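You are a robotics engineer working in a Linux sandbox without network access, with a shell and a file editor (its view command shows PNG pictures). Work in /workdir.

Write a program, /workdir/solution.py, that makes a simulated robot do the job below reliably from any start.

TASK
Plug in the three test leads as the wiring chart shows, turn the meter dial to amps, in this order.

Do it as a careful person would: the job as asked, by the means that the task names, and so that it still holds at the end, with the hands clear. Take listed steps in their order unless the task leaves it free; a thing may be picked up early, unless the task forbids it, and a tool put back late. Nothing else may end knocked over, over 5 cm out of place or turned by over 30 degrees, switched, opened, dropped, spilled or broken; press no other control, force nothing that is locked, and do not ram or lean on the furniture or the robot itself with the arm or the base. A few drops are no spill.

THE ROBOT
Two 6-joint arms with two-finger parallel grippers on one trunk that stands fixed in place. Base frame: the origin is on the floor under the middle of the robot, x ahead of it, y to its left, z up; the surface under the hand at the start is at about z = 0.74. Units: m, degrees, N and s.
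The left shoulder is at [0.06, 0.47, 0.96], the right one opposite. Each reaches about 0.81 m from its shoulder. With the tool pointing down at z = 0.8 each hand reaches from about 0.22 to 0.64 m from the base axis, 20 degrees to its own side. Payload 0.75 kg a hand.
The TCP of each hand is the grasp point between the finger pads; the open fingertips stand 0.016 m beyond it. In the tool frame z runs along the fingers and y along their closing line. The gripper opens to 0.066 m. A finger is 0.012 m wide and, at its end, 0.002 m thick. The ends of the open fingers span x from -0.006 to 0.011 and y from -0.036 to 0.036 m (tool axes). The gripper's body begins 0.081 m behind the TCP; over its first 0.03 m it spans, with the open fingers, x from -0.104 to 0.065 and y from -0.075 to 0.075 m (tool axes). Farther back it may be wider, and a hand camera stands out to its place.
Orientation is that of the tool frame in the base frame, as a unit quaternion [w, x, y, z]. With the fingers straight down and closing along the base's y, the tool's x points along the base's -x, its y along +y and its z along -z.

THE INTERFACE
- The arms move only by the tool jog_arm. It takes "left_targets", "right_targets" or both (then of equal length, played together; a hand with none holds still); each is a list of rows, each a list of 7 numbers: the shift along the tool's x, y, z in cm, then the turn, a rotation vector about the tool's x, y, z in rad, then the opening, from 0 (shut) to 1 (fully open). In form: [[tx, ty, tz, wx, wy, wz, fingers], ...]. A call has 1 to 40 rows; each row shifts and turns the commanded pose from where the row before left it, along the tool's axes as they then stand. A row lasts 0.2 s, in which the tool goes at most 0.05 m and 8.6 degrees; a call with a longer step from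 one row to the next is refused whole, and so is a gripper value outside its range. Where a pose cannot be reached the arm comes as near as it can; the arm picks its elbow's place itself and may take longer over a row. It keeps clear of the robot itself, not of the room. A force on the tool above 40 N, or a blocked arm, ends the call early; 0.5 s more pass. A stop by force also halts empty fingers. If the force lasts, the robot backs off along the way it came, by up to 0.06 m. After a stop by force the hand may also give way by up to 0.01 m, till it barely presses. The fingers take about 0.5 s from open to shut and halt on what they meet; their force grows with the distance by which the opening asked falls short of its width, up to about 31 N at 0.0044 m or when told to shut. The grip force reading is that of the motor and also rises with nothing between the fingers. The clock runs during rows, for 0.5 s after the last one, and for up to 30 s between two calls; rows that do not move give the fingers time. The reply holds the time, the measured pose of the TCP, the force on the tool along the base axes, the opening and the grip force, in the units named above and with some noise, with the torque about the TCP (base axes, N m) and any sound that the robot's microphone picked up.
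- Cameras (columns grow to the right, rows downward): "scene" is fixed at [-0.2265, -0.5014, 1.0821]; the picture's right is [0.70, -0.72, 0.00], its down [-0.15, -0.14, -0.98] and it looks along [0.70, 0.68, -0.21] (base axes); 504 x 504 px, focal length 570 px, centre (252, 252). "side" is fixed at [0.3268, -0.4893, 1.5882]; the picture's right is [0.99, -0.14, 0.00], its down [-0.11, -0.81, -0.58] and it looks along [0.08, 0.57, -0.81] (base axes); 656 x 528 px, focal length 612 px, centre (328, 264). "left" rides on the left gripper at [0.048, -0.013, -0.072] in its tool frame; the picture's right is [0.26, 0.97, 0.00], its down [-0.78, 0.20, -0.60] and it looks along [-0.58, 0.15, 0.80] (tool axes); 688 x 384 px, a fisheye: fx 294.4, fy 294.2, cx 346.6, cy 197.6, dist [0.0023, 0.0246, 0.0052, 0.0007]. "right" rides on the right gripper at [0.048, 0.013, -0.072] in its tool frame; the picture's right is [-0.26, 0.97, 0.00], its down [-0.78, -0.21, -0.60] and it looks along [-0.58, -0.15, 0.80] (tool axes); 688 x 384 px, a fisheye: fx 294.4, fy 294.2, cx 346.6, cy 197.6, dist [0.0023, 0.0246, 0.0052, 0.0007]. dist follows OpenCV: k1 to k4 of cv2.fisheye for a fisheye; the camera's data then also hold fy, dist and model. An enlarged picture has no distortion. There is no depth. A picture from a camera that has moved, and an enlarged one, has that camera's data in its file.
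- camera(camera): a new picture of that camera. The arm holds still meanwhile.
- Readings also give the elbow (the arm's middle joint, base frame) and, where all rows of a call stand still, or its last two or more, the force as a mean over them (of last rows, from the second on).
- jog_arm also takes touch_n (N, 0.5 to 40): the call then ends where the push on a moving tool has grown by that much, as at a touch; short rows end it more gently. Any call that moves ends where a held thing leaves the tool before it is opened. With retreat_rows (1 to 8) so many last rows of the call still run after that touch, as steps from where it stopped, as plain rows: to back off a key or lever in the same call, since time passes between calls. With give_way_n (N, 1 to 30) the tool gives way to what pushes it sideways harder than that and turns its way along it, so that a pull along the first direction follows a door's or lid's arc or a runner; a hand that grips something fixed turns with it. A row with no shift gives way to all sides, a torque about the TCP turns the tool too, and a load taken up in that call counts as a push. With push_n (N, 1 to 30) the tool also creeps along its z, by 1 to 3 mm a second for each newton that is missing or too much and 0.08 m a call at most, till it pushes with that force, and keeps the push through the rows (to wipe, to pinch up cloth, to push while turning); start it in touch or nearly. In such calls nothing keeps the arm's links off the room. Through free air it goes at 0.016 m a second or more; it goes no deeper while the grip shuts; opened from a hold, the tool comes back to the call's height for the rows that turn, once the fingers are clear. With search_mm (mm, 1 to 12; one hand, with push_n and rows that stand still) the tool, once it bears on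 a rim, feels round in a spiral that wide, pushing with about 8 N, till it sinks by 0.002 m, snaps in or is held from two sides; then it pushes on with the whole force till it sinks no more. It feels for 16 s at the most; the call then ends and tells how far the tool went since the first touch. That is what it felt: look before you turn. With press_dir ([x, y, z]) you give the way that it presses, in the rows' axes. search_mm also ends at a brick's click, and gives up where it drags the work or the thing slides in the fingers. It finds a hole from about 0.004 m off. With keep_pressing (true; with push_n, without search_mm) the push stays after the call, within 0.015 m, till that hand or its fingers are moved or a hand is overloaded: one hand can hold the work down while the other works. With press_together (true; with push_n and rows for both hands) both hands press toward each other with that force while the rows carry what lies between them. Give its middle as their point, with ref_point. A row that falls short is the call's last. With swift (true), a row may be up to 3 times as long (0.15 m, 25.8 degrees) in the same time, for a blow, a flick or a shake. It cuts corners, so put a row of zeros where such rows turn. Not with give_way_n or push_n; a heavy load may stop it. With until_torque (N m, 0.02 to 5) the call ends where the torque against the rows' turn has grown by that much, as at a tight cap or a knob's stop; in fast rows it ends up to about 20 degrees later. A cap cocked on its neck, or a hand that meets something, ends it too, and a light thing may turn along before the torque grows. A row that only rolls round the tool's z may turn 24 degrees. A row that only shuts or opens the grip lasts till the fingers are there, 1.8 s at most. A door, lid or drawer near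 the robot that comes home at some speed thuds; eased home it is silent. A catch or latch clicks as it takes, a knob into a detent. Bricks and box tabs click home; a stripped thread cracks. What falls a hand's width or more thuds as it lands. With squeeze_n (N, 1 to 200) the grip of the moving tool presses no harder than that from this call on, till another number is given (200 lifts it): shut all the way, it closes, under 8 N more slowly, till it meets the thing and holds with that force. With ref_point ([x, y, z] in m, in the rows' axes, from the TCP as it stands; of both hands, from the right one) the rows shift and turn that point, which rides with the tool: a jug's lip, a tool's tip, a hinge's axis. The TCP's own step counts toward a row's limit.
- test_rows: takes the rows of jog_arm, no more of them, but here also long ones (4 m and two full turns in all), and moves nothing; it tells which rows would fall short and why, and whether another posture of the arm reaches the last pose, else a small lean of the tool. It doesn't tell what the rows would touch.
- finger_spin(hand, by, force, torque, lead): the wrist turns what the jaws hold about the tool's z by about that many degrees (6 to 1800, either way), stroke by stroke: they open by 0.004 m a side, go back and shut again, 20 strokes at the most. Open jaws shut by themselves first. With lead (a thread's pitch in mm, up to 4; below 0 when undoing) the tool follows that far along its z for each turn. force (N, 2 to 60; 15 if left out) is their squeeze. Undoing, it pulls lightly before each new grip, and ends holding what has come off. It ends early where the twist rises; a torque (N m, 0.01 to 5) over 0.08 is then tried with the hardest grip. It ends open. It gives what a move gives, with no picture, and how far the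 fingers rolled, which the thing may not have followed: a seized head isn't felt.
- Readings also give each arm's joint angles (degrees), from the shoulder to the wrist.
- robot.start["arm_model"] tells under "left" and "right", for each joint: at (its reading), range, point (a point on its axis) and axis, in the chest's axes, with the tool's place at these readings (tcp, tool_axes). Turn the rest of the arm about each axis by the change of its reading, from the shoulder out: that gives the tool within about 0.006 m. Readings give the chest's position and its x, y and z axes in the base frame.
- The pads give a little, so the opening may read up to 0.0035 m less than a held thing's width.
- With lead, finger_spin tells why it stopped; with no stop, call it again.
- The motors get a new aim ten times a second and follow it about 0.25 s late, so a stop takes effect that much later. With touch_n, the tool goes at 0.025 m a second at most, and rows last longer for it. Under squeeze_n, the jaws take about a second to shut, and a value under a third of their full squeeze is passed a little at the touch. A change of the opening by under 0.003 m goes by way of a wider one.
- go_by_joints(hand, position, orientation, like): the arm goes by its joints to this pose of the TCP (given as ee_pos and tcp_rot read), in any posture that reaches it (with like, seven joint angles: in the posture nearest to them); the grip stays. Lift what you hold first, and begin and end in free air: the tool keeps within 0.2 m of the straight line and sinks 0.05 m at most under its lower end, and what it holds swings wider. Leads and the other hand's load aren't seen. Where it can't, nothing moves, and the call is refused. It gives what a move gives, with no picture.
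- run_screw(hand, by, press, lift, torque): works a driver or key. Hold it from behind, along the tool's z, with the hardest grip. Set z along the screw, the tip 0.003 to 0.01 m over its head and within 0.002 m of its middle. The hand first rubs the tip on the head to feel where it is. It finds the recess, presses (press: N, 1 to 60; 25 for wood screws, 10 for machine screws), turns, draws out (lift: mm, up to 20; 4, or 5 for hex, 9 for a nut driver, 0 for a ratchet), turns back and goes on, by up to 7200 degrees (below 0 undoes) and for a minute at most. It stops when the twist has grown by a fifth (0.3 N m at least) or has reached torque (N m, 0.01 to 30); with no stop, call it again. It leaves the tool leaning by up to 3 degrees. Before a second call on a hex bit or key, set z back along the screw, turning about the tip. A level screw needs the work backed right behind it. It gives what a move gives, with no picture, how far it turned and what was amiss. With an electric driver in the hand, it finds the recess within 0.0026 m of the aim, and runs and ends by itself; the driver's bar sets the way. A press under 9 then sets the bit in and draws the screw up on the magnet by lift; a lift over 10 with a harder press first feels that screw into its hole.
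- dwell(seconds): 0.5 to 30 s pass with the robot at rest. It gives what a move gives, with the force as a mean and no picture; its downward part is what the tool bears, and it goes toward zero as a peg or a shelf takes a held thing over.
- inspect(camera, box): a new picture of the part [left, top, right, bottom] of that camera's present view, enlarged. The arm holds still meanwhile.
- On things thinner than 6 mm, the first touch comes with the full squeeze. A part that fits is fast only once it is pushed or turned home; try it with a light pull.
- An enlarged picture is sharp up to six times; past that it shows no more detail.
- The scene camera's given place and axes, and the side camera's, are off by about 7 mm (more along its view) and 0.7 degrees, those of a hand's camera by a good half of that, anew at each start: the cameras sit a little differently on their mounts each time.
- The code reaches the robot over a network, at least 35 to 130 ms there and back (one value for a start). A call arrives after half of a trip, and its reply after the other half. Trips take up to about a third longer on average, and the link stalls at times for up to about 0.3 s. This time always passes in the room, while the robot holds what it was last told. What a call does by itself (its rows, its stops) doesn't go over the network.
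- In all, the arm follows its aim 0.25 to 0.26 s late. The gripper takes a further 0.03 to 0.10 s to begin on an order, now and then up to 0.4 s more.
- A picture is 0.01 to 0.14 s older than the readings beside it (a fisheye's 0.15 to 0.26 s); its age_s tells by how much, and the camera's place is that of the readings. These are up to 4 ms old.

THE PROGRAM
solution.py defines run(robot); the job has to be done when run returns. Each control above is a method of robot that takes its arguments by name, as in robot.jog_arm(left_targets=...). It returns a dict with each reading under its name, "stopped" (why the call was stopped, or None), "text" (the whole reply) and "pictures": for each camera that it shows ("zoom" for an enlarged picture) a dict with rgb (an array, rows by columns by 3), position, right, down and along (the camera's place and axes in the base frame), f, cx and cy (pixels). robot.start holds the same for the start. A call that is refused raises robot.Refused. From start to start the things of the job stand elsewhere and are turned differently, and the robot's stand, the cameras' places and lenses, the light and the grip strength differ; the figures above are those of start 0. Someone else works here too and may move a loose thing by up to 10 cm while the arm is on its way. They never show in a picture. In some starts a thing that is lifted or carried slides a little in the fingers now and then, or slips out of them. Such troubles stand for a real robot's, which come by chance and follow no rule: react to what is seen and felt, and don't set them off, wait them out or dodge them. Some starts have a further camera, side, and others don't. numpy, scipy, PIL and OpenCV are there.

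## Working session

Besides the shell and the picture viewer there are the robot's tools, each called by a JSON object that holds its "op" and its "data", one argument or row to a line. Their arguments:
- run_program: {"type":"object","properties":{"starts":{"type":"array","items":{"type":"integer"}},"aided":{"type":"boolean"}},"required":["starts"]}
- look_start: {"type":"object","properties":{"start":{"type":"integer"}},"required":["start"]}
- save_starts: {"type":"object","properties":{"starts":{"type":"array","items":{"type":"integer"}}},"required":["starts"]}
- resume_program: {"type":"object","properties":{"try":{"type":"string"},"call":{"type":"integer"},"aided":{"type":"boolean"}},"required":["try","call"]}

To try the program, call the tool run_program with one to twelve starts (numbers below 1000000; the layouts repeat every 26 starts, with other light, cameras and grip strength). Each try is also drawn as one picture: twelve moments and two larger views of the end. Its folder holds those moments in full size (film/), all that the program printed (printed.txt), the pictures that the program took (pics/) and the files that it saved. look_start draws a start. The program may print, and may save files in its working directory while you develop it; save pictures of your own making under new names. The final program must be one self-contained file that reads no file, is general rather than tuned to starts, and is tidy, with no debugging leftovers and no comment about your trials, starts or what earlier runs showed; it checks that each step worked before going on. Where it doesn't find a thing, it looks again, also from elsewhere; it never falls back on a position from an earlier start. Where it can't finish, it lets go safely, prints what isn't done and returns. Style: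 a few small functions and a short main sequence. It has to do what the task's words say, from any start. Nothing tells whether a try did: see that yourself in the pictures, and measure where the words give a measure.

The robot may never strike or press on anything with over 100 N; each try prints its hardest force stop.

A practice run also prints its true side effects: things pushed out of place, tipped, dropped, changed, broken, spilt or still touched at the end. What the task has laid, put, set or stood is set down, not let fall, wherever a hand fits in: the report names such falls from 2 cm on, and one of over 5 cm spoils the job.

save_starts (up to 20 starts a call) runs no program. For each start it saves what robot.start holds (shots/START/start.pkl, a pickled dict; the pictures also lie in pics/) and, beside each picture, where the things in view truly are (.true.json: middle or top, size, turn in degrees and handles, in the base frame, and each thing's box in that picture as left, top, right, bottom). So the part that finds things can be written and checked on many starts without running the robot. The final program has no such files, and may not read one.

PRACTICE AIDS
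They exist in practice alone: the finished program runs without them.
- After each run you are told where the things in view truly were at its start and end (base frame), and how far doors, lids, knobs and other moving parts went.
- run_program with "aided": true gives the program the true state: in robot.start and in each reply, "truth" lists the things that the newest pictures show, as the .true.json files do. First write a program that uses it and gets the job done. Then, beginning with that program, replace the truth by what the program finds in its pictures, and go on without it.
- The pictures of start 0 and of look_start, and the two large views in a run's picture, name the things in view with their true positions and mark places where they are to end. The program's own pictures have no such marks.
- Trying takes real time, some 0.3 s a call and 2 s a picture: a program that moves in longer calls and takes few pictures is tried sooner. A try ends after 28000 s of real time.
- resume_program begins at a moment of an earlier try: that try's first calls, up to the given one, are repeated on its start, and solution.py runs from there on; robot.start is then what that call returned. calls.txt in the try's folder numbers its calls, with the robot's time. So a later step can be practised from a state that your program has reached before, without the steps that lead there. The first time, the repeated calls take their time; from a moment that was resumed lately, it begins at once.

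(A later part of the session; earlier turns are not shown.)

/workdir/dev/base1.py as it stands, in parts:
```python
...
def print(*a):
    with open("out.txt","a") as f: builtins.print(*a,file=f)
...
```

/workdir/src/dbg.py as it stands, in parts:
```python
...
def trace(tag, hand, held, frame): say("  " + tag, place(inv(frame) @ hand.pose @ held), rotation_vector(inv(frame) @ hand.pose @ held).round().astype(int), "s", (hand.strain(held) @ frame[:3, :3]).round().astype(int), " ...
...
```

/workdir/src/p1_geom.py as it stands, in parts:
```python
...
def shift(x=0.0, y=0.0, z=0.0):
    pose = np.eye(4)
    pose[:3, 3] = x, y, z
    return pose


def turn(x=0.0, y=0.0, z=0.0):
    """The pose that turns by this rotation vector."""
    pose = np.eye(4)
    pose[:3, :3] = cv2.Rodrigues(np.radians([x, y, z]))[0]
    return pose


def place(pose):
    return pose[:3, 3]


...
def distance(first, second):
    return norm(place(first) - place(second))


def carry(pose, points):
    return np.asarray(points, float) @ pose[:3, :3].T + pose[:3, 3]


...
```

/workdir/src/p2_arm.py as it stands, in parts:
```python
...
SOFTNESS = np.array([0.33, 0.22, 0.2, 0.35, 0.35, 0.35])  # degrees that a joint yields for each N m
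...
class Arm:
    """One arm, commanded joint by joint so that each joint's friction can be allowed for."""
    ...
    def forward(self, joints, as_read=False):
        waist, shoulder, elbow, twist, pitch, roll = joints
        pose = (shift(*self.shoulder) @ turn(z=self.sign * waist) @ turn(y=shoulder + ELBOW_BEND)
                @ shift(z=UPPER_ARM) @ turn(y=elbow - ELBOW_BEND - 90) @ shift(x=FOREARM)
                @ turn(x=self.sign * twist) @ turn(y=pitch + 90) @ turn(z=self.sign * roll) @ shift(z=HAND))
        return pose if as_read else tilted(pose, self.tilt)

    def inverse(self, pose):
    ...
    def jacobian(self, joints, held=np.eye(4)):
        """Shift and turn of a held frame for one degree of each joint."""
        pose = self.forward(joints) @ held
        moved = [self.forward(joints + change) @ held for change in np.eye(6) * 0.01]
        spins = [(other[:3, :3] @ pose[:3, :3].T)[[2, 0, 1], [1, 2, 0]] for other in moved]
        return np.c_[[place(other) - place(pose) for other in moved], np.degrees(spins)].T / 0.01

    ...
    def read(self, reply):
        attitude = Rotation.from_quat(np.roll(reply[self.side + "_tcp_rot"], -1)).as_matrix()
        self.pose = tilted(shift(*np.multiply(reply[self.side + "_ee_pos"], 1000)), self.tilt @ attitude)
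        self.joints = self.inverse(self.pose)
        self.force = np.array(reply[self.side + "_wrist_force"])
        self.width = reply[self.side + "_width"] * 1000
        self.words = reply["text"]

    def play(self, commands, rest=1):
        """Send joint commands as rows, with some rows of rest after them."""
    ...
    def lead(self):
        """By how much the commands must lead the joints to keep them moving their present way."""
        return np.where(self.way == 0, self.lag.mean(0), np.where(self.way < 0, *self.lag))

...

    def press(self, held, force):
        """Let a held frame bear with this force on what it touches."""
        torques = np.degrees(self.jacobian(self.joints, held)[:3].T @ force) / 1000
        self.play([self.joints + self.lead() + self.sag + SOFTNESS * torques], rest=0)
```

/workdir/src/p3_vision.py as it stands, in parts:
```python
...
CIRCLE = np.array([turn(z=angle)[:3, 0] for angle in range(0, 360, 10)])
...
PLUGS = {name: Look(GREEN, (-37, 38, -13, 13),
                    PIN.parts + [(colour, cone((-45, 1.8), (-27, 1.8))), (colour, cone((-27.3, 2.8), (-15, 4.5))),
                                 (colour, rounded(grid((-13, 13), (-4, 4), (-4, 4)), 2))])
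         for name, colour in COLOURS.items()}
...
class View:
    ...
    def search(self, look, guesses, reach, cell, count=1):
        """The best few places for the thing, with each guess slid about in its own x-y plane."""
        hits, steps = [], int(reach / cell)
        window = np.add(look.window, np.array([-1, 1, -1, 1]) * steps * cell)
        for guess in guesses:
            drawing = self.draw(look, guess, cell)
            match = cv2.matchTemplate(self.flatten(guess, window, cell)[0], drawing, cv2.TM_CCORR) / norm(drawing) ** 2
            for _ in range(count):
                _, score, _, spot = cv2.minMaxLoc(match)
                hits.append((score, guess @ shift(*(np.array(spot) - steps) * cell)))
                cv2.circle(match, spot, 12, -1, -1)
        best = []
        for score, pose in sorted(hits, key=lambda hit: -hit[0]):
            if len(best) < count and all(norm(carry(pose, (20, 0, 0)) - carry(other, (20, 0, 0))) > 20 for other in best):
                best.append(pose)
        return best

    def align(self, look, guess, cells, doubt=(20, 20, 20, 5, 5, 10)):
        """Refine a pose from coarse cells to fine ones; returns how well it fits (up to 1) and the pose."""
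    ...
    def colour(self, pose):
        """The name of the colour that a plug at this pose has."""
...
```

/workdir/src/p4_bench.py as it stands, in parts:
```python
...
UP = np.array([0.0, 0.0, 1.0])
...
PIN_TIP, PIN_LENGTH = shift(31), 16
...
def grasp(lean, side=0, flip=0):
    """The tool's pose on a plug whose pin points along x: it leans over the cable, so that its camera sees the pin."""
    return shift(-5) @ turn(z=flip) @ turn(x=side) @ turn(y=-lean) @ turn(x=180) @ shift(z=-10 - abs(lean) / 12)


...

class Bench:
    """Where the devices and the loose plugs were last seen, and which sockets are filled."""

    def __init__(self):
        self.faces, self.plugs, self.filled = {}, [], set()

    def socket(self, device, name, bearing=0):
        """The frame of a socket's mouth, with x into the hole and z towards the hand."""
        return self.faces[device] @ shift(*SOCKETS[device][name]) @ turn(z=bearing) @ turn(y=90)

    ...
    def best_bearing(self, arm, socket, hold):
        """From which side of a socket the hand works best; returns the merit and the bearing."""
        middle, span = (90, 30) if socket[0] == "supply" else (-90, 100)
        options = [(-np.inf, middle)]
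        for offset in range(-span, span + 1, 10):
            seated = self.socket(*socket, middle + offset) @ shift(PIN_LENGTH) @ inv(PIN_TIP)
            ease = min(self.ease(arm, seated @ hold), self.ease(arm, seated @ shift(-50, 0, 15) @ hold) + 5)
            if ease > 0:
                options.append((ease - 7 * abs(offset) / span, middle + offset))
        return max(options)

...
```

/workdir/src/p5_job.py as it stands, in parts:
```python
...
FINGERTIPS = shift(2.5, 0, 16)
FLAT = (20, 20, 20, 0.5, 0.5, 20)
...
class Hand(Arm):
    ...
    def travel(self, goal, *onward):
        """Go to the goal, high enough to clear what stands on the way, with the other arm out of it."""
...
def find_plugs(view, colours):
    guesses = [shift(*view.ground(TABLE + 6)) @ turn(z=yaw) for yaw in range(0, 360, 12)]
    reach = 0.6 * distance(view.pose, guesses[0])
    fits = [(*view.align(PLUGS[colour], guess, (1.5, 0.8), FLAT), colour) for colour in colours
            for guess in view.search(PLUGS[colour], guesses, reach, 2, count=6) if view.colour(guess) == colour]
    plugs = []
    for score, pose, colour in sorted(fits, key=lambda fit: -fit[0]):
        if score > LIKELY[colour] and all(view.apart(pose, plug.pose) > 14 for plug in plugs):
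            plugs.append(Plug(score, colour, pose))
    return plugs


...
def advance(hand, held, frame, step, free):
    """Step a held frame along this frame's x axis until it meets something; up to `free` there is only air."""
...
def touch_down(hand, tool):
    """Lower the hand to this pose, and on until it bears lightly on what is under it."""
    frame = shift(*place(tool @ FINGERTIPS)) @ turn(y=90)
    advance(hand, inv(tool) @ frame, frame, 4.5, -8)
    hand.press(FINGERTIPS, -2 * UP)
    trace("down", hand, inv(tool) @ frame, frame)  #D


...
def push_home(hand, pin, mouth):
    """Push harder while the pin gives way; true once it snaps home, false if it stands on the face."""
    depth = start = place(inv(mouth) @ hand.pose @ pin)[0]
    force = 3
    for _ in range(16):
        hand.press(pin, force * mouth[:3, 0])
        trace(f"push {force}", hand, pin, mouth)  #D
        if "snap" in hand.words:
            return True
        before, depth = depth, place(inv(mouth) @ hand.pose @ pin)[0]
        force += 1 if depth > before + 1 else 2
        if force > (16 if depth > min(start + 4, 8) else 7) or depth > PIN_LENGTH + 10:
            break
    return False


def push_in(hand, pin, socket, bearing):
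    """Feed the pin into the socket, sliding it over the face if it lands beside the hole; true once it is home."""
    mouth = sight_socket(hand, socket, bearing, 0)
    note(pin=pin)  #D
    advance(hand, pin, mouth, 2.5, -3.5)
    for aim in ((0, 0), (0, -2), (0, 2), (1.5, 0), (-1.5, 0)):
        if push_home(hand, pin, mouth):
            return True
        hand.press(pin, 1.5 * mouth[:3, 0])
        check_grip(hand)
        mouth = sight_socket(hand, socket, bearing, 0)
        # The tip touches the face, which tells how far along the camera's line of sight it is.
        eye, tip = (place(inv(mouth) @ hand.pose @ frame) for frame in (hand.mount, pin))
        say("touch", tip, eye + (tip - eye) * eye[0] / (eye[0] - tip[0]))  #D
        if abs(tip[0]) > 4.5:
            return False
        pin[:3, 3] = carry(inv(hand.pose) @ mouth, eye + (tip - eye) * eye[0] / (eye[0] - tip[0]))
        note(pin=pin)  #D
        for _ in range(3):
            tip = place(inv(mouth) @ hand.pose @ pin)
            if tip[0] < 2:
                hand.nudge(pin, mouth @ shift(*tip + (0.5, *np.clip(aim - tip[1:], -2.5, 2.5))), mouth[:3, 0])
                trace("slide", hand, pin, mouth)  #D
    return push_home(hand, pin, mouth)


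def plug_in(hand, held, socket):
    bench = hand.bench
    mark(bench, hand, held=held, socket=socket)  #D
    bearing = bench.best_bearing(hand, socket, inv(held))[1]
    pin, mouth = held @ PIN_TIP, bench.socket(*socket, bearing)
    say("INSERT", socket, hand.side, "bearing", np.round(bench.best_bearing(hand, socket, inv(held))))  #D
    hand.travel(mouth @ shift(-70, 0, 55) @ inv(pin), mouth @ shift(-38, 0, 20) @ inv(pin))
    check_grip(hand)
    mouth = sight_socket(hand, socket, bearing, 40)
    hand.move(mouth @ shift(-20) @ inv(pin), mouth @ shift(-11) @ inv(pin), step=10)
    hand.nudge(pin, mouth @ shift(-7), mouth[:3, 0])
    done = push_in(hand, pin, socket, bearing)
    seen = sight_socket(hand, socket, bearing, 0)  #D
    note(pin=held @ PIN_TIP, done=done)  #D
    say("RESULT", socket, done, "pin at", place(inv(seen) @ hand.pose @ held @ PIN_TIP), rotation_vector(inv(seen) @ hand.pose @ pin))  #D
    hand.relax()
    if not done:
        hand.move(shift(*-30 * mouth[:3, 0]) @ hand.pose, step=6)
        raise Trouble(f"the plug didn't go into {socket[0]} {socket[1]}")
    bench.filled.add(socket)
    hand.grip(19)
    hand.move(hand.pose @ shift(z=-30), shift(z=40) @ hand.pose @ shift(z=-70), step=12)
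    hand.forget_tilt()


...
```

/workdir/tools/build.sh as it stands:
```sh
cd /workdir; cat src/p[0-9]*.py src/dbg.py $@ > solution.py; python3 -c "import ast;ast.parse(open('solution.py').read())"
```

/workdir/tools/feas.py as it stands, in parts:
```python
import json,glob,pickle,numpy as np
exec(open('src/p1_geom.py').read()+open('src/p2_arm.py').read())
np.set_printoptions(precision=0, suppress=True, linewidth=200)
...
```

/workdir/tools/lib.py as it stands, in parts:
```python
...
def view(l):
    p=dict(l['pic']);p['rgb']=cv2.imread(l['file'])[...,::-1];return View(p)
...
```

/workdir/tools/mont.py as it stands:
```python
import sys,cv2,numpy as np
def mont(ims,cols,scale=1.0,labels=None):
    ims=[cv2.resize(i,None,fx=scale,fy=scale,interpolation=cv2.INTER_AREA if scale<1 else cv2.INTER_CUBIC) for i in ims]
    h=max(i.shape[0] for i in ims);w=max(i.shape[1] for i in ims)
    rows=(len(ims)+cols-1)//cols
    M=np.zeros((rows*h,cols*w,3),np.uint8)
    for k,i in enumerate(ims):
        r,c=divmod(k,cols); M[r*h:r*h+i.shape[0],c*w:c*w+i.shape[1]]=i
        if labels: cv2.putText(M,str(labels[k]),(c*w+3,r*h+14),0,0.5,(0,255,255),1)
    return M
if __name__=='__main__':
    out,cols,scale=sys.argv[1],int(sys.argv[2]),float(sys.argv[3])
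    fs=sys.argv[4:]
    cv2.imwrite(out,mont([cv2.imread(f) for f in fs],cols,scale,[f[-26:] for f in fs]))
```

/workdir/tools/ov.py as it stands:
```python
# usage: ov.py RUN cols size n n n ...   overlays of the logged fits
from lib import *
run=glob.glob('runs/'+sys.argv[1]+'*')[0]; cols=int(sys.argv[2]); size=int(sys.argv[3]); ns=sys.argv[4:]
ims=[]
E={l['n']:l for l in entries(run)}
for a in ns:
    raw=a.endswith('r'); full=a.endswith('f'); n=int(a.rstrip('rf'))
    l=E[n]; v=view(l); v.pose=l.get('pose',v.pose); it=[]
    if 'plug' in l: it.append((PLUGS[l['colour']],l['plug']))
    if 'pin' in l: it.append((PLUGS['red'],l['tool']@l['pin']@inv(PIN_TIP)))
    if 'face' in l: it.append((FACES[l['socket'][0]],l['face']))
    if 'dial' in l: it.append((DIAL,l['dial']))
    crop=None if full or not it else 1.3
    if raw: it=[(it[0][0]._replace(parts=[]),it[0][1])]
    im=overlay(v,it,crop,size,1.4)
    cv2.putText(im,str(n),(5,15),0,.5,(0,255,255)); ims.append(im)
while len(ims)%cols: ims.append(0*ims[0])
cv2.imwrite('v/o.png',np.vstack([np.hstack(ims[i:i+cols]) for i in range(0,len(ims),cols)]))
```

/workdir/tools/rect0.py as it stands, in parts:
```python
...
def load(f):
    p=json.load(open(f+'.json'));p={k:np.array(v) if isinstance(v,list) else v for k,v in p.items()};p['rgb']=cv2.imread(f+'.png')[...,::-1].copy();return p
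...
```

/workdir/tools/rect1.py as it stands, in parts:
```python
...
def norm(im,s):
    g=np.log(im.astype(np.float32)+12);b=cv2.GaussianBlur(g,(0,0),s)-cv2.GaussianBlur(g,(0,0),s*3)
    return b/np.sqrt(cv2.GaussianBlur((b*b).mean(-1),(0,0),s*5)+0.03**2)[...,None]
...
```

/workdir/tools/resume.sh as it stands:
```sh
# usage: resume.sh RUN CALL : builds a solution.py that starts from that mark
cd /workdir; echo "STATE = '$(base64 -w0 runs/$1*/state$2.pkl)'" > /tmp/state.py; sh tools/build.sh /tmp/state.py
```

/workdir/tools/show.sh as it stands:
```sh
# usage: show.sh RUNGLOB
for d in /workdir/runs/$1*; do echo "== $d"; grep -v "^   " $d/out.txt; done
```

```bash
cd /workdir && sh tools/show.sh 022 | grep -v "^  step"
```

```text
== /workdir/runs/022_start15
MARK 59 t 105.4
INSERT ('jig', '-') right bearing [  8. -40.]
socket 0.65 moved [0.9 3.8 9.1] tilt [-2.1 -1.8  0. ]
socket 0.72 moved [-0.7 -0.1  0.5] tilt [-2.1 -1.5  0. ]
  push 3 [ 9.8 -0.4 -1. ] [ 0 -1 -1] s [3 2 3] F [ 7 -3 -7]
  push 4 [11.5 -0.4 -0.9] [ 0 -1  0] s [8 2 4] F [  9  -7 -13]
  push 5 [12.2 -0.4 -0.9] [ 0 -1  0] s [11  3  5] F [ 11  -7 -13]
  push 7 [12.9 -0.4 -1.1] [ 0 -1  0] s [16  4  7] F [11 -3 -7]
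  push 9 [15.5 -0.4 -0.7] [ 0 -1  0] s [18  5  8] F [12 -3 -6]
EVENT #78  ['heard: snap']
  push 10 [17.7 -0.5 -1. ] [ 0 -1  0] s [21  5 10] F [14  3  0]
socket 0.54 moved [ 1.  -1.   0.5] tilt [-1.7 -1.4  0. ]
RESULT ('jig', '-') True pin at [16.7  0.2 -1.5] [-0.2 -0.8 -0.4]
MARK 82 t 132.0
LOOK left [350.  216.3] {'supply': '(505 182 740|-87)'} ['red 0.89 (272 209 747|95)', 'yellow 0.80 (349 221 748|87)']
PICK yellow (349 221 748|87) left for ('jig', '+') hold [0.64, -0.0, -0.77]
sight yellow 0.75 (353 219 744|87) [-1.5 -3.4 -3.6] [-0.   0.   0.1]
sight yellow 0.77 (351 219 745|87) [-0.7  2.2  0.3] [-0.   0.1 -0. ]
tilt [-0.5  1.8 -0. ]
  down [-0.5  0.9 -0.5] [1 0 0] s [1 0 0] F [ 8 -2  2]
sight yellow 0.7 (350 220 742|87) [ 1.7 -1.1 -2.9] [ 0.  -0.1  0.1]
at plug [ 0.8 -1.6 -3.4] strain [-0.3  0.4 -1.4]
closed [ 1.  -1.9 -3.3]
in hand 0.56 [-0.2 -0.4 -0. ] [0.  0.  0.4] tip 0.44 [ 0.6  0.7 -0. ]
MARK 100 t 158.9
INSERT ('jig', '+') left bearing [ 12. -80.]
socket 0.67 moved [ 0.2 -2.6 -6.7] tilt [ 0.9 -1.3  0. ]
socket 0.69 moved [0.7 0.3 0.5] tilt [ 0.9 -1.3  0. ]
  push 3 [ 6.6  0.2 -0.9] [ 1 -2  0] s [ 6 -2  2] F [  5   9 -11]
  push 4 [ 9.3  0.1 -0.6] [ 1 -2 -1] s [ 7 -2  3] F [ 6  4 -5]
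  push 5 [10.   0.  -0.8] [ 1 -2 -1] s [11 -3  4] F [  9  10 -12]
  push 7 [10.4  0.1 -0.8] [ 2 -2 -1] s [16 -5  6] F [ 11   9 -12]
  push 9 [11.2  0.1 -0.8] [ 2 -2 -1] s [20 -6  8] F [13  1 -5]
  push 11 [11.7  0.1 -1. ] [ 3 -2 -1] s [25 -7 10] F [13 -4  1]
  push 13 [12.6 -0.1 -0.6] [ 3 -2 -2] s [29 -8 11] F [15  0 -3]
  push 15 [14.5 -0.4 -0.4] [ 3 -3 -2] s [ 33 -10  13] F [16  4 -6]
EVENT #121  ['heard: snap']
  push 16 [17.  -0.3  0.3] [ 3 -3 -2] s [ 34 -11  14] F [19  1 -4]
socket 0.46 moved [-0.  -0.4  0.8] tilt [ 1.2 -1.2 -0. ]
RESULT ('jig', '+') True pin at [17.  -0.1 -0.3] [ 3.2 -3.1 -2.2]
MARK 125 t 187.4
mount right 0.74 [ 5.8 -4.2 -3.1]
LOOK right [ 308.8 -166.5] {} ['yellow 0.73 (296 -128 751|-165)', 'red 0.66 (285 -290 735|93)']
PICK yellow (296 -128 751|-165) right for ('meter', 'COM') hold [0.44, -0.0, -0.9]
sight yellow 0.66 (302 -137 742|-166) [-4.   9.6 -9.3] [ 0.2 -0.  -1.2]
sight yellow 0.67 (304 -142 743|-167) [-0.4  5.5  0.8] [ 0.4 -0.  -0.3]
tilt [-4.  -1.3 -0.2]
  down [-1.   0.6  1.3] [1 1 1] s [ 2 -1  0] F [5 5 6]
sight yellow 0.69 (305 -145 743|-167) [-0.5  0.2 -0.9] [-0.2  0.4 -0.6]
at plug [ 0.9  0.5 -1.8] strain [-0.5 -0.6 -1.6]
closed [ 1.2  0.2 -1.6]
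in hand 0.33 [ 2.3  0.3 -0. ] [-0.   0.  -0.1] tip 0.29 [-1.9 -0.5 -0. ]
MARK 143 t 214.5
INSERT ('meter', 'COM') right bearing [ 12. -90.]
CRASH Traceback (most recent call last):
  File "solution.py", line 967, in run
  File "solution.py", line 921, in run
  File "solution.py", line 841, in connect
  File "solution.py", line 814, in plug_in
  File "solution.py", line 756, in sight_socket
<run_path>.Trouble: the meter isn't where it was seen

END t 221.2 rt 133
```

```bash
cd /workdir && grep "pic$" runs/022*/out.txt | tail -7 | awk '{print $1}' | tr '\n' ' '; python3 tools/ov.py 022 3 500 $(grep "pic$" runs/022*/out.txt | tail -6 | awk '{print substr($1,2) "f"}')
```

```text
#122 #128 #130 #132 #139 #142 #145 
```

View /workdir/v/o.png

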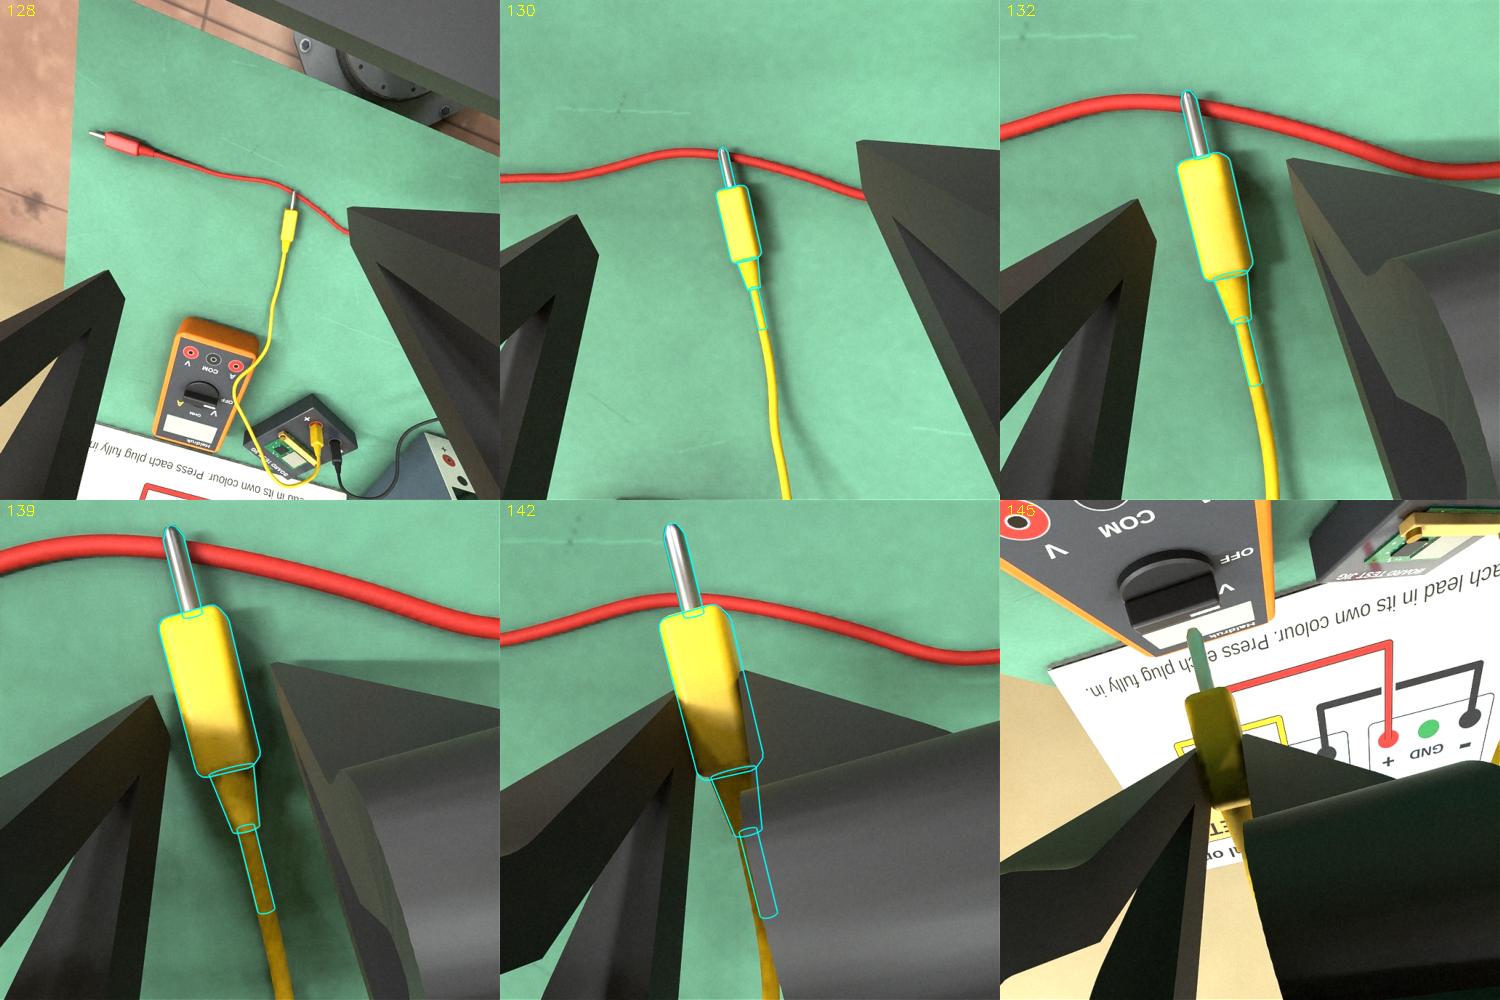

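```bash
cd /workdir && python3 - <<'E'
s=open('src/p5_job.py').read()
s=s.replace('''    hand.travel(mouth @ shift(-70, 0, 55) @ inv(pin), mouth @ shift(-38, 0, 20) @ inv(pin))
''','''    lookout = facing(mouth, pin)
    hand.travel(shift(*mouth[:3, :3] @ (-30, 0, 25)) @ lookout, lookout)
''')
s=s.replace('''    fits = [(*view.align(PLUGS[colour], guess, (1.5, 0.8), FLAT), colour) for colour in colours
            for guess in view.search(PLUGS[colour], guesses, reach, 2, count=6) if view.colour(guess) == colour]
''','''    fits = [(*view.align(PLUGS[colour], guess @ turn(z=flip), (1.5, 0.8), FLAT), colour) for colour in colours
            for guess in view.search(PLUGS[colour], guesses, reach, 2, count=5) if view.colour(guess) == colour
            for flip in (0, 180)]
''').replace("reach = 0.6 * distance","reach = 0.7 * distance")
s=s.replace("if force > (16 if","if force > (23 if")
open('src/p5_job.py','w').write(s)
s=open('src/p3_vision.py').read()
s=s.replace("all(norm(carry(pose, (20, 0, 0)) - carry(other, (20, 0, 0))) > 20 for other in best)","all(distance(pose, other) > 20 for other in best)")
open('src/p3_vision.py','w').write(s)
s=open('src/p4_bench.py').read()
s=s.replace('''class Bench:''','''def facing(mouth, pin):
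    """The tool drawn back from a socket, so that its camera sees the socket beyond the pin."""
    return mouth @ inv(pin) @ shift(*place(pin) - (44, 0, 85))


class Bench:''')
s=s.replace('''            seated = self.socket(*socket, middle + offset) @ shift(PIN_LENGTH) @ inv(PIN_TIP)
            ease = min(self.ease(arm, seated @ hold), self.ease(arm, seated @ shift(-50, 0, 15) @ hold) + 5)
''','''            mouth, pin = self.socket(*socket, middle + offset), inv(hold) @ PIN_TIP
            ease = min(self.ease(arm, mouth @ shift(PIN_LENGTH) @ inv(pin)), self.ease(arm, facing(mouth, pin)) + 5)
''')
open('src/p4_bench.py','w').write(s)
E
sh tools/resume.sh 022 143
cat > tools/t10.py <<'E'
from lib import *
class R: start=pickle.load(open('shots/0/start.pkl','rb'))
arms={s:Arm(R,s) for s in('left','right')}
D=[];T=[];W=[]
for f in glob.glob('runs/*/calls.pkl'):
    for n,s,c,j,w,F,M in pickle.load(open(f,'rb')):
        J=arms[s].jacobian(j); T.append(np.degrees(J[:3].T@F)/1000+J[3:].T@M); D.append(c-j); W.append(w)
D,T,W=map(np.array,(D,T,W))
for i in range(6):
    a,b=np.polyfit(-T[:,i],D[:,i],1); print(i,round(a,3),round(b,3),'res',np.std(D[:,i]+a*T[:,i]-b).round(3),'torque -,+',[np.percentile(-T[W[:,i]==k,i],[20,50,80]).round(2).tolist() for k in(-1,1)])
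E
python3 tools/t10.py
```

```text
0 -0.058 0.01 res 0.288 torque -,+ [[-0.2, 0.35, 1.15], [-0.23, 0.01, 0.34]]
1 0.288 -0.074 res 0.561 torque -,+ [[-2.47, -1.36, -0.06], [1.16, 1.91, 3.83]]
2 0.106 0.169 res 0.32 torque -,+ [[-1.71, -0.62, 1.58], [-0.04, 1.43, 1.94]]
3 0.53 -0.223 res 0.518 torque -,+ [[-0.18, -0.07, 0.23], [-0.21, 0.04, 0.38]]
4 0.129 -0.095 res 0.278 torque -,+ [[-1.62, -1.06, -0.18], [1.07, 2.14, 2.96]]
5 0.9 0.251 res 0.646 torque -,+ [[-0.03, -0.01, 0.03], [-0.02, 0.03, 0.06]]
```

{"op": "resume_program", "data": {
  "try": "022_start15",
  "call": 143,
  "aided": true
}}

```text
start 15: the program ran to its end; ended at 246 s after 28 calls; force stops 0; side effects: yellow plug b is still touched; picture: runs/023_start15/film.png
truly, at the start (base frame, m): red test lead middle [0.28, -0.052, 0.743]; red banana plug middle [0.268, 0.209, 0.746], turned -82.0 degrees; red banana plug middle [0.291, -0.314, 0.746], turned -104.0 degrees; yellow test lead middle [0.33, 0.022, 0.743]; yellow banana plug middle [0.347, 0.218, 0.746], turned -78.0 degrees; yellow banana plug middle [0.313, -0.174, 0.746], turned -108.0 degrees; black test lead middle [0.402, 0.012, 0.743]; black banana plug middle [0.44, 0.226, 0.746], turned -87.0 degrees; black banana plug middle [0.365, -0.201, 0.746], turned -122.0 degrees; meter dial middle [0.522, -0.174, 0.782], turned to 0.0 degrees (shut 0.0, open 135.0); orange multimeter middle [0.534, -0.174, 0.758], turned -89.0 degrees; bench supply middle [0.59, 0.171, 0.81], turned -90.0 degrees; teal microscope camera middle [0.303, 0.348, 0.759], turned -84.0 degrees; test jig middle [0.572, -0.027, 0.759], turned -118.0 degrees
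truly, at the end (base frame, m): red test lead middle [0.28, -0.052, 0.743]; red banana plug middle [0.268, 0.209, 0.746], turned -78.0 degrees; red banana plug middle [0.291, -0.314, 0.746], turned -103.0 degrees; yellow test lead middle [0.513, -0.115, 0.901]; yellow banana plug middle [0.526, -0.025, 0.786], turned -23.0 degrees; yellow banana plug middle [0.464, -0.185, 0.819], turned 171.0 degrees; black test lead middle [0.457, 0.103, 0.786]; black banana plug middle [0.487, 0.2, 0.782], turned -88.0 degrees; black banana plug middle [0.545, 0.01, 0.781], turned -156.0 degrees; meter dial middle [0.52, -0.177, 0.797], turned to 0.0 degrees (shut 0.0, open 135.0); orange multimeter middle [0.529, -0.177, 0.771], turned -86.0 degrees; test jig middle [0.572, -0.027, 0.759], turned -118.0 degrees; teal microscope camera middle [0.303, 0.348, 0.759], turned -84.0 degrees; red column knob middle [0.303, 0.417, 0.748], turned -90.0 degrees; wiring chart middle [0.769, -0.114, 0.873], turned -89.0 degrees; short spacer middle [0.303, 0.485, 0.751], turned -97.0 degrees
truly, parts that move: meter dial turns from 0 (shut) to 135 (open) degrees: 0 at the start, 0 to 0 on the way, 0 at the end
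```

```bash
cd /workdir && sh tools/show.sh 023 | grep -v "^  step"
```

```text
== /workdir/runs/023_start15
MARK 143 t 214.4
INSERT ('meter', 'COM') right bearing [ 12. -90.]
socket 0.72 moved [ 7.  17.1  1.8] tilt [ 0.7 -3.2  0. ]
socket 0.72 moved [ 0.1 -0.9  1.1] tilt [ 0.4 -3.1  0. ]
  push 3 [ 3.1 -1.1  0.2] [ 2 -1 -3] s [3 1 1] F [ 9 -5 -3]
  push 5 [ 6.  -0.7  1.6] [ 3 -2 -4] s [3 2 1] F [ 6 -2  1]
  push 6 [ 7.3 -0.4  1.9] [ 4 -2 -5] s [6 3 3] F [ 8 -3  1]
  push 7 [ 9.3 -0.6  2.1] [ 5 -2 -6] s [7 4 4] F [8 0 2]
  push 8 [10.1 -0.9  2.2] [ 6 -2 -8] s [9 4 5] F [10 -1  3]
  push 10 [10.8 -1.   2.1] [ 6 -2 -8] s [11  5  6] F [14 -4 -1]
  push 12 [10.8 -1.3  2. ] [ 7 -2 -9] s [15  6  7] F [17 -4 -3]
  push 14 [11.  -1.6  2. ] [  8  -2 -10] s [17  8  8] F [18 -4 -1]
  push 16 [11.1 -1.9  2.1] [  8  -2 -10] s [19  9  9] F [22 -5 -3]
  push 18 [11.2 -2.4  2.1] [  8  -2 -11] s [22 10 11] F [22  0 -1]
  push 20 [11.3 -2.4  2.1] [  9  -2 -12] s [24 11 12] F [24 -3 -1]
  push 22 [11.3 -2.5  2.1] [  9  -2 -12] s [26 12 13] F [25 -1 -1]
socket 0.68 moved [-0.1  0.4  0.4] tilt [ 0.2 -3.1  0. ]
touch [11.  -2.8  1.5] [ 0.  -8.9 23.7]
socket 0.68 moved [0. 0. 0.] tilt [ 0.2 -3.1  0. ]
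RESULT ('meter', 'COM') False pin at [11.  -2.8  1.5] [  9.6  -2.2 -12.3]
CRASH Traceback (most recent call last):
  File "solution.py", line 974, in run
  File "solution.py", line 922, in run
  File "solution.py", line 953, in restore
  File "solution.py", line 831, in plug_in
<run_path>.Trouble: the plug didn't go into meter COM

END t 245.7 rt 49
```

```bash
cd /workdir && ls runs/023*/film/ && python3 - <<'E'
import cv2,glob,numpy as np
fs=sorted(glob.glob('runs/023*/film/*'))
ims=[cv2.imread(f) for f in fs]
print([i.shape for i in ims][:2])
sel=[ims[i][130:380,60:360] for i in (0,1,2,3,9,11)]
sel=[cv2.resize(i,None,fx=1.7,fy=1.7,interpolation=cv2.INTER_CUBIC) for i in sel]
cv2.imwrite('v/o.png',np.vstack([np.hstack(sel[:3]),np.hstack(sel[3:])]))
E
```

```text
00_104s.png
01_112s.png
02_124s.png
03_132s.png
04_140s.png
05_157s.png
06_167s.png
07_187s.png
08_202s.png
09_213s.png
10_236s.png
11_246s.png
[(400, 640, 3), (400, 640, 3)]
```

View /workdir/v/o.png

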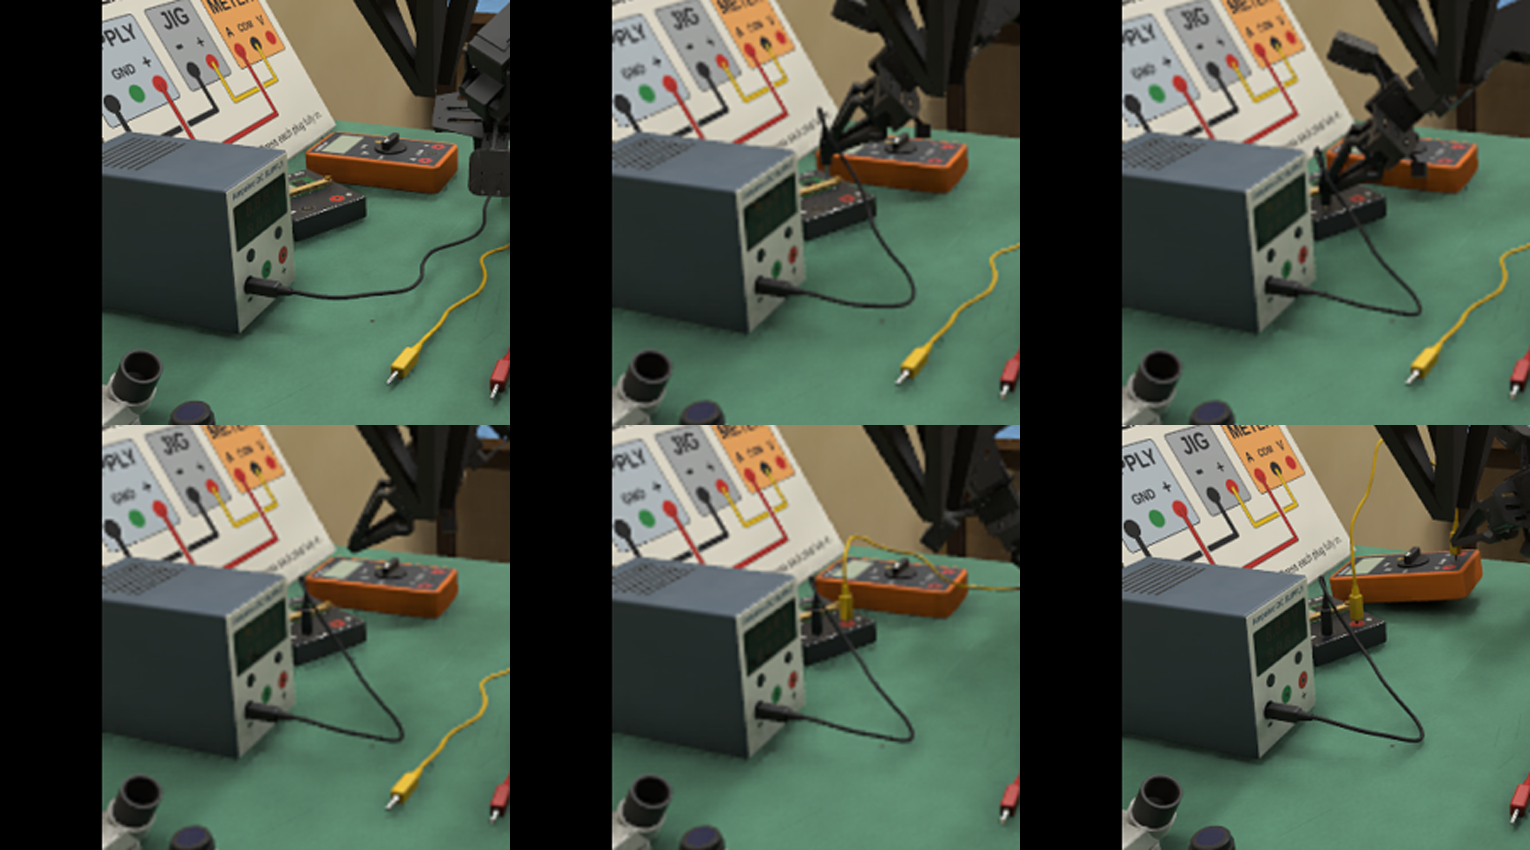

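```bash
cd /workdir && cat > tools/t11.py <<'E'
from lib import *
np.set_printoptions(precision=2)
class R: start=pickle.load(open('shots/0/start.pkl','rb'))
arms={s:Arm(R,s) for s in('left','right')}
pin=inv(grasp(30))@PIN_TIP
prev=None
for n,s,c,j,w,F,M in pickle.load(open(glob.glob(f'runs/{sys.argv[1]}*/calls.pkl')[0],'rb')):
    if int(sys.argv[2])<=n<=int(sys.argv[3]):
        a=arms[s];J=a.jacobian(j); ax=(a.forward(j)@pin)[:3,0]
        print(n,'dq',j-prev,'c-j',c-j,'tau',-(np.degrees(J[:3].T@F)/1000+J[3:].T@M))
        last=(j,w,np.degrees(a.jacobian(j,pin)[:3].T@ax)/100)
    prev=j
print(*last)
E
python3 tools/t11.py 023 152 166
```

```text
152 dq [-0.04  0.15 -0.02 -0.86  0.02  0.38] c-j [-0.23  0.99 -0.07 -0.56  0.04  0.35] tau [-0.09  3.5  -0.09 -0.13 -1.03  0.04]
153 dq [ 0.05  0.04 -0.08 -0.16 -0.01 -1.78] c-j [-0.37  1.28  0.01 -0.4   0.05  0.39] tau [ 0.22  3.33 -0.57 -0.2  -1.35  0.03]
154 dq [ 0.07  0.08 -0.21  1.17  0.26  2.27] c-j [-0.54  1.41  0.22 -0.04 -0.21  0.62] tau [-0.83  4.62  0.92  0.35 -1.17  0.04]
155 dq [ 0.01  0.02 -0.01  0.62  0.04  1.21] c-j [-0.06  1.25  0.01  0.04 -0.15  0.39] tau [ 0.89  3.42  0.17 -0.03 -1.41  0.07]
156 dq [ 0.15  0.35 -0.05  0.58  0.16  1.35] c-j [-0.2   1.13  0.15  0.13 -0.37  0.24] tau [ 1.17  2.91  1.26  0.31 -1.34  0.01]
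157 dq [-0.06  0.1  -0.05  0.42 -0.1   1.38] c-j [ 0.02  1.48  0.2   0.31 -0.17  0.21] tau [ 1.26  3.7   1.59  0.41 -1.46 -0.02]
158 dq [-0.04  0.25 -0.08  0.16 -0.07  1.46] c-j [-0.01  1.44  0.28  0.6  -0.25  0.12] tau [ 0.47  4.    2.58  0.72 -1.56 -0.06]
159 dq [ 0.06  0.17 -0.17  0.5   0.14  1.22] c-j [-0.11  1.62  0.41  0.27 -0.51  0.37] tau [ 1.47  4.86  2.99  0.69 -2.05 -0.1 ]
160 dq [ 0.06  0.19 -0.13  0.28  0.2   0.79] c-j [-0.11  1.8   0.48  0.54 -0.68  0.79] tau [ 0.93  6.04  2.12  0.65 -2.22  0.13]
161 dq [ 0.04  0.06 -0.06  0.2   0.12  0.85] c-j [-0.08  2.15  0.5   0.67 -0.71  0.73] tau [ 0.48  7.22  2.43  0.8  -2.69  0.18]
162 dq [ 0.05  0.05 -0.2   0.64  0.02  0.48] c-j [-0.1   2.36  0.74  0.27 -0.71  1.09] tau [ 0.95  7.54  2.8   0.85 -2.97  0.13]
163 dq [ 0.02  0.01 -0.09  0.34 -0.05  0.43] c-j [-0.07  2.61  0.73  0.62 -0.74  1.13] tau [ 0.95  8.96  2.82  0.84 -3.28  0.15]
164 dq [ 0.05  0.07 -0.05  0.12  0.1   0.83] c-j [-0.1   2.76  0.79  0.89 -1.    0.73] tau [ 0.08  9.95  4.93  1.4  -3.33  0.06]
165 dq [ 0.01  0.03 -0.05  0.19  0.05  0.31] c-j [-0.06  3.    0.89  0.86 -1.05  1.24] tau [ 0.94 10.36  4.44  1.39 -3.84  0.19]
166 dq [-0.03 -0.02  0.03 -0.05 -0.07  0.45] c-j [-0.01  3.26  0.9   1.15 -1.03  1.09] tau [-0.29 11.36  5.45  1.68 -3.62  0.15]
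[  53.02   35.46  116.7  -104.42   46.26  160.42] [-1.  1. -1.  1. -1.  1.] [ 0.79  4.32  1.84  0.45 -1.73 -0.  ]
```

```bash
cd /workdir && python3 - <<'E'
s=open('src/p2_arm.py').read()
a=s.index('    def press')
s=s[:a]+'''    def press(self, held, goal, force):
        """Keep a held frame at the goal, bearing with this force along its x axis."""
        torques = np.degrees(self.jacobian(self.joints, held)[:3].T @ goal[:3, 0]) * force / 1000
        self.play([self.inverse(goal @ inv(held)) + self.lead() + SOFTNESS * torques], rest=0)

'''
open('src/p2_arm.py','w').write(s)
s=open('src/p5_job.py').read()
s=s.replace('''    advance(hand, inv(tool) @ frame, frame, 4.5, -8)
    hand.press(FINGERTIPS, -2 * UP)
    trace("down", hand, inv(tool) @ frame, frame)  #D
''','''    tips = inv(tool) @ frame
    advance(hand, tips, frame, 4.5, -8)
    hand.press(tips, hand.pose @ tips, 2)
    trace("down", hand, tips, frame)  #D
''')
s=s.replace('''    depth = start = place(inv(mouth) @ hand.pose @ pin)[0]
    force = 3
    for _ in range(16):
        hand.press(pin, force * mouth[:3, 0])
''','''    start, *aside = place(inv(mouth) @ hand.pose @ pin)
    depth, force = start, 3
    for stroke in range(18):
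        rocking = turn(*2.5 * np.roll(CIRCLE[9 * stroke % 36], 1) * (force > 13))
        hand.press(pin, mouth @ shift(depth, *aside) @ rocking, force)
''')
s=s.replace("hand.press(pin, 1.5 * mouth[:3, 0])","hand.press(pin, hand.pose @ pin, 1.5)")
open('src/p5_job.py','w').write(s)
E
sh tools/resume.sh 022 143
```

```text
(no output)
```

{"op": "resume_program", "data": {
  "try": "022_start15",
  "call": 143,
  "aided": true
}}

```text
start 15: the program ran to its end; ended at 377 s after 113 calls; force stops 0; side effects: meter dial is still touched; yellow test lead is still touched; picture: runs/024_start15/film.png
truly, at the start (base frame, m): red test lead middle [0.28, -0.052, 0.743]; red banana plug middle [0.268, 0.209, 0.746], turned -82.0 degrees; red banana plug middle [0.291, -0.314, 0.746], turned -104.0 degrees; yellow test lead middle [0.33, 0.022, 0.743]; yellow banana plug middle [0.347, 0.218, 0.746], turned -78.0 degrees; yellow banana plug middle [0.313, -0.174, 0.746], turned -108.0 degrees; black test lead middle [0.402, 0.012, 0.743]; black banana plug middle [0.44, 0.226, 0.746], turned -87.0 degrees; black banana plug middle [0.365, -0.201, 0.746], turned -122.0 degrees; meter dial middle [0.522, -0.174, 0.782], turned to 0.0 degrees (shut 0.0, open 135.0); orange multimeter middle [0.534, -0.174, 0.758], turned -89.0 degrees; bench supply middle [0.59, 0.171, 0.81], turned -90.0 degrees; teal microscope camera middle [0.303, 0.348, 0.759], turned -84.0 degrees; test jig middle [0.572, -0.027, 0.759], turned -118.0 degrees
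truly, at the end (base frame, m): red test lead middle [0.436, -0.005, 0.783]; red banana plug middle [0.487, 0.14, 0.782], turned 24.0 degrees; red banana plug middle [0.466, -0.149, 0.79], turned 151.0 degrees; yellow test lead middle [0.527, -0.121, 0.844]; yellow banana plug middle [0.526, -0.025, 0.786], turned -23.0 degrees; yellow banana plug middle [0.468, -0.175, 0.789], turned -180.0 degrees; black test lead middle [0.457, 0.103, 0.786]; black banana plug middle [0.487, 0.2, 0.782], turned -81.0 degrees; black banana plug middle [0.545, 0.01, 0.781], turned -156.0 degrees; meter dial middle [0.522, -0.174, 0.782], turned to 62.7 degrees (shut 0.0, open 135.0); orange multimeter middle [0.534, -0.174, 0.758], turned -89.0 degrees; test jig middle [0.572, -0.027, 0.759], turned -118.0 degrees; wiring chart middle [0.769, -0.114, 0.873], turned -89.0 degrees; teal microscope camera middle [0.303, 0.348, 0.759], turned -84.0 degrees; red column knob middle [0.303, 0.417, 0.748], turned -90.0 degrees; short spacer middle [0.303, 0.485, 0.751], turned -97.0 degrees
truly, parts that move: meter dial turns from 0 (shut) to 135 (open) degrees: 0 at the start, 0 to 62.8 on the way, 62.7 at the end
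```

```bash
cd /workdir && sh tools/show.sh 024 | grep -v "^  step"
```

```text
== /workdir/runs/024_start15
MARK 143 t 214.4
INSERT ('meter', 'COM') right bearing [ 12. -90.]
socket 0.71 moved [ 6.9 17.1  1.8] tilt [ 0.8 -3.3  0. ]
socket 0.71 moved [ 0.  -0.5  1. ] tilt [ 0.4 -3.1  0. ]
  push 3 [ 5.  -0.1 -1.5] [0 0 0] s [1 3 1] F [ 7 -2  1]
  push 4 [ 5.6  0.1 -1.6] [0 0 0] s [4 3 2] F [ 7 -5 -1]
  push 6 [ 7.8 -0.3 -1.3] [0 0 0] s [5 5 2] F [ 8 -4  0]
  push 7 [ 9.7  0.  -1.2] [0 0 0] s [6 5 3] F [11 -4 -1]
  push 8 [10.   0.  -1.6] [0 0 0] s [9 5 4] F [13 -2 -3]
  push 10 [10.9 -0.1 -1.4] [0 0 0] s [11  7  5] F [15 -2 -3]
  push 12 [11.5  0.1 -1.3] [0 0 0] s [14  8  6] F [16 -2 -5]
  push 14 [12.6 -0.3 -1.5] [ 0  0 -2] s [15  8  8] F [16 -1 -5]
EVENT #163  ['heard: snap']
  push 15 [16.9  0.9 -1.3] [0 2 0] s [13  9  7] F [16 -4 -2]
socket 0.46 moved [ 1.   1.5 -0.3] tilt [ 1.  -2.8 -0. ]
RESULT ('meter', 'COM') True pin at [16.  -1.  -0.8] [-0.9  1.5 -0.6]
MARK 167 t 243.3
LOOK left [271.8 208.5] {'supply': '(506 186 740|-87)'} ['red 0.85 (274 212 740|94)']
PICK red (274 212 740|94) left for ('supply', '+') hold [0.64, -0.0, -0.77]
sight red 0.83 (274 212 743|94) [-0.  -0.1  2.7] [ 0.1  0.1 -0. ]
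sight red 0.83 (272 211 745|94) [-1.   2.1  1.6] [-0.   0.3 -0.1]
tilt [-0.8  1.6  0.1]
  down [-0.3 -0.  -0.9] [ 0 -1  0] s [2 1 0] F [10 -3  2]
sight red 0.74 (272 212 741|94) [ 1.5 -0.8 -3.3] [ 0.3 -0.1  0.2]
at plug [ 1.5 -1.7 -3.6] strain [-0.1  0.8 -1.6]
closed [ 1.7 -2.4 -3.6]
in hand 0.64 [ 0.6 -0.5  0. ] [0.  0.  0.6] tip 0.52 [1.1 0.7 0. ]
MARK 185 t 273.1
INSERT ('supply', '+') left bearing [15. 90.]
socket 0.64 moved [ -7.  -11.4   1.7] tilt [0.7 1.5 0. ]
socket 0.64 moved [-0.5 -1.1  0.3] tilt [0.8 1.6 0. ]
  push 3 [11.1 -0.2 -1.9] [-1  0  0] s [0 1 0] F [10 -7 -6]
  push 4 [12.  -0.4 -2. ] [-1  0  0] s [2 2 1] F [10 -7 -6]
  push 6 [12.5 -0.5 -2.1] [-1  0  0] s [5 3 2] F [10 -5 -5]
  push 8 [12.8 -0.6 -2. ] [-1  1  0] s [7 4 3] F [13 -8 -6]
  push 10 [15.3 -0.4 -2. ] [-1  0  0] s [7 6 4] F [14 -8 -5]
EVENT #203  ['heard: snap']
  push 11 [17.  -0.9 -1.9] [-1  0  0] s [8 7 5] F [14 -5 -4]
socket 0.45 moved [ 0.2 -1.4  0.7] tilt [0.8 0.6 0. ]
RESULT ('supply', '+') True pin at [16.9  0.5 -1.8] [-0.7 -0.6 -0. ]
MARK 207 t 297.0
LOOK right [ 285.2 -290. ] {} ['red 0.82 (285 -276 744|-88)']
PICK red (285 -276 744|-88) right for ('meter', 'A') hold [0.64, -0.0, -0.77]
sight red 0.76 (277 -291 733|-89) [ 14.7  -8.5 -10.3] [-0.   0.3 -0.4]
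sight red 0.73 (280 -295 736|-90) [4.  2.8 2.2] [ 0.1  0.7 -0.8]
tilt [-3.  -1.9  0.4]
  down [-1.  -0.6 -0.1] [0 0 1] s [ 1  0 -1] F [12 -8 -5]
sight red 0.64 (281 -296 737|-89) [-0.9  0.4  0.5] [-0.   0.1  0.6]
at plug [-1.5  0.5 -0.5] strain [-1.1  0.3 -0.9]
closed [-1.6  0.6 -0.7]
in hand 0.47 [-1.7  0.4 -0. ] [-0.  -0.   0.3] tip 0.39 [-2.4  0.2 -0. ]
MARK 226 t 332.0
INSERT ('meter', 'A') right bearing [   6. -120.]
socket 0.67 moved [-1.2 -6.2  4.2] tilt [-1.3 -3.4  0. ]
socket 0.66 moved [-0.1  0.3  0.8] tilt [-1.3 -2.1  0. ]
  push 3 [ 3.6  0.3 -2.1] [ 0 -1  0] s [3 2 1] F [ 6 -2 -1]
  push 4 [ 5.2  0.3 -2. ] [0 0 0] s [4 3 1] F [ 7  1 -1]
  push 5 [ 7.4  0.6 -2.1] [0 0 0] s [4 3 1] F [ 7 -1 -2]
  push 6 [ 8.   0.6 -1.9] [0 0 0] s [7 4 1] F [10 -1 -2]
  push 8 [ 8.5  0.8 -1.9] [0 0 0] s [9 5 2] F [11 -9 -2]
  push 10 [ 9.9  0.8 -1.9] [0 0 0] s [11  6  2] F [12 -7 -1]
EVENT #243  ['heard: snap']
  push 11 [13.   0.7 -1.7] [0 0 0] s [10  7  2] F [11 -5  0]
socket 0.57 moved [ 0.2  0.2 -0.1] tilt [-1.1 -2.3  0. ]
RESULT ('meter', 'A') True pin at [12.7  0.3 -1.7] [-0.1  0.3 -0.1]
MARK 247 t 357.4
dial 0.69 moved [-12.5   6.1   7.5] [0.6 4.1 1. ] angle 7.464559642960327e-15
dial 0.49 moved [-0.2  0.5  0.4] [ 0.1  0.1 -0.6] angle -2.999999999999984
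at dial [-1.3  1.3 -2.3] [ 3.  -2.  -1.1] [-0.0, 0.0, -1.0]
EVENT #256 stopped in row 16 (right hand): the held thing left the tool; the commanded pose is now the measured one ['heard: click']
CRASH Traceback (most recent call last):
  File "solution.py", line 976, in run
  File "solution.py", line 932, in run
  File "solution.py", line 902, in turn_dial
  File "solution.py", line 199, in move
  File "solution.py", line 160, in play
<run_path>.Trouble: the right arm was stopped

END t 376.6 rt 206
```

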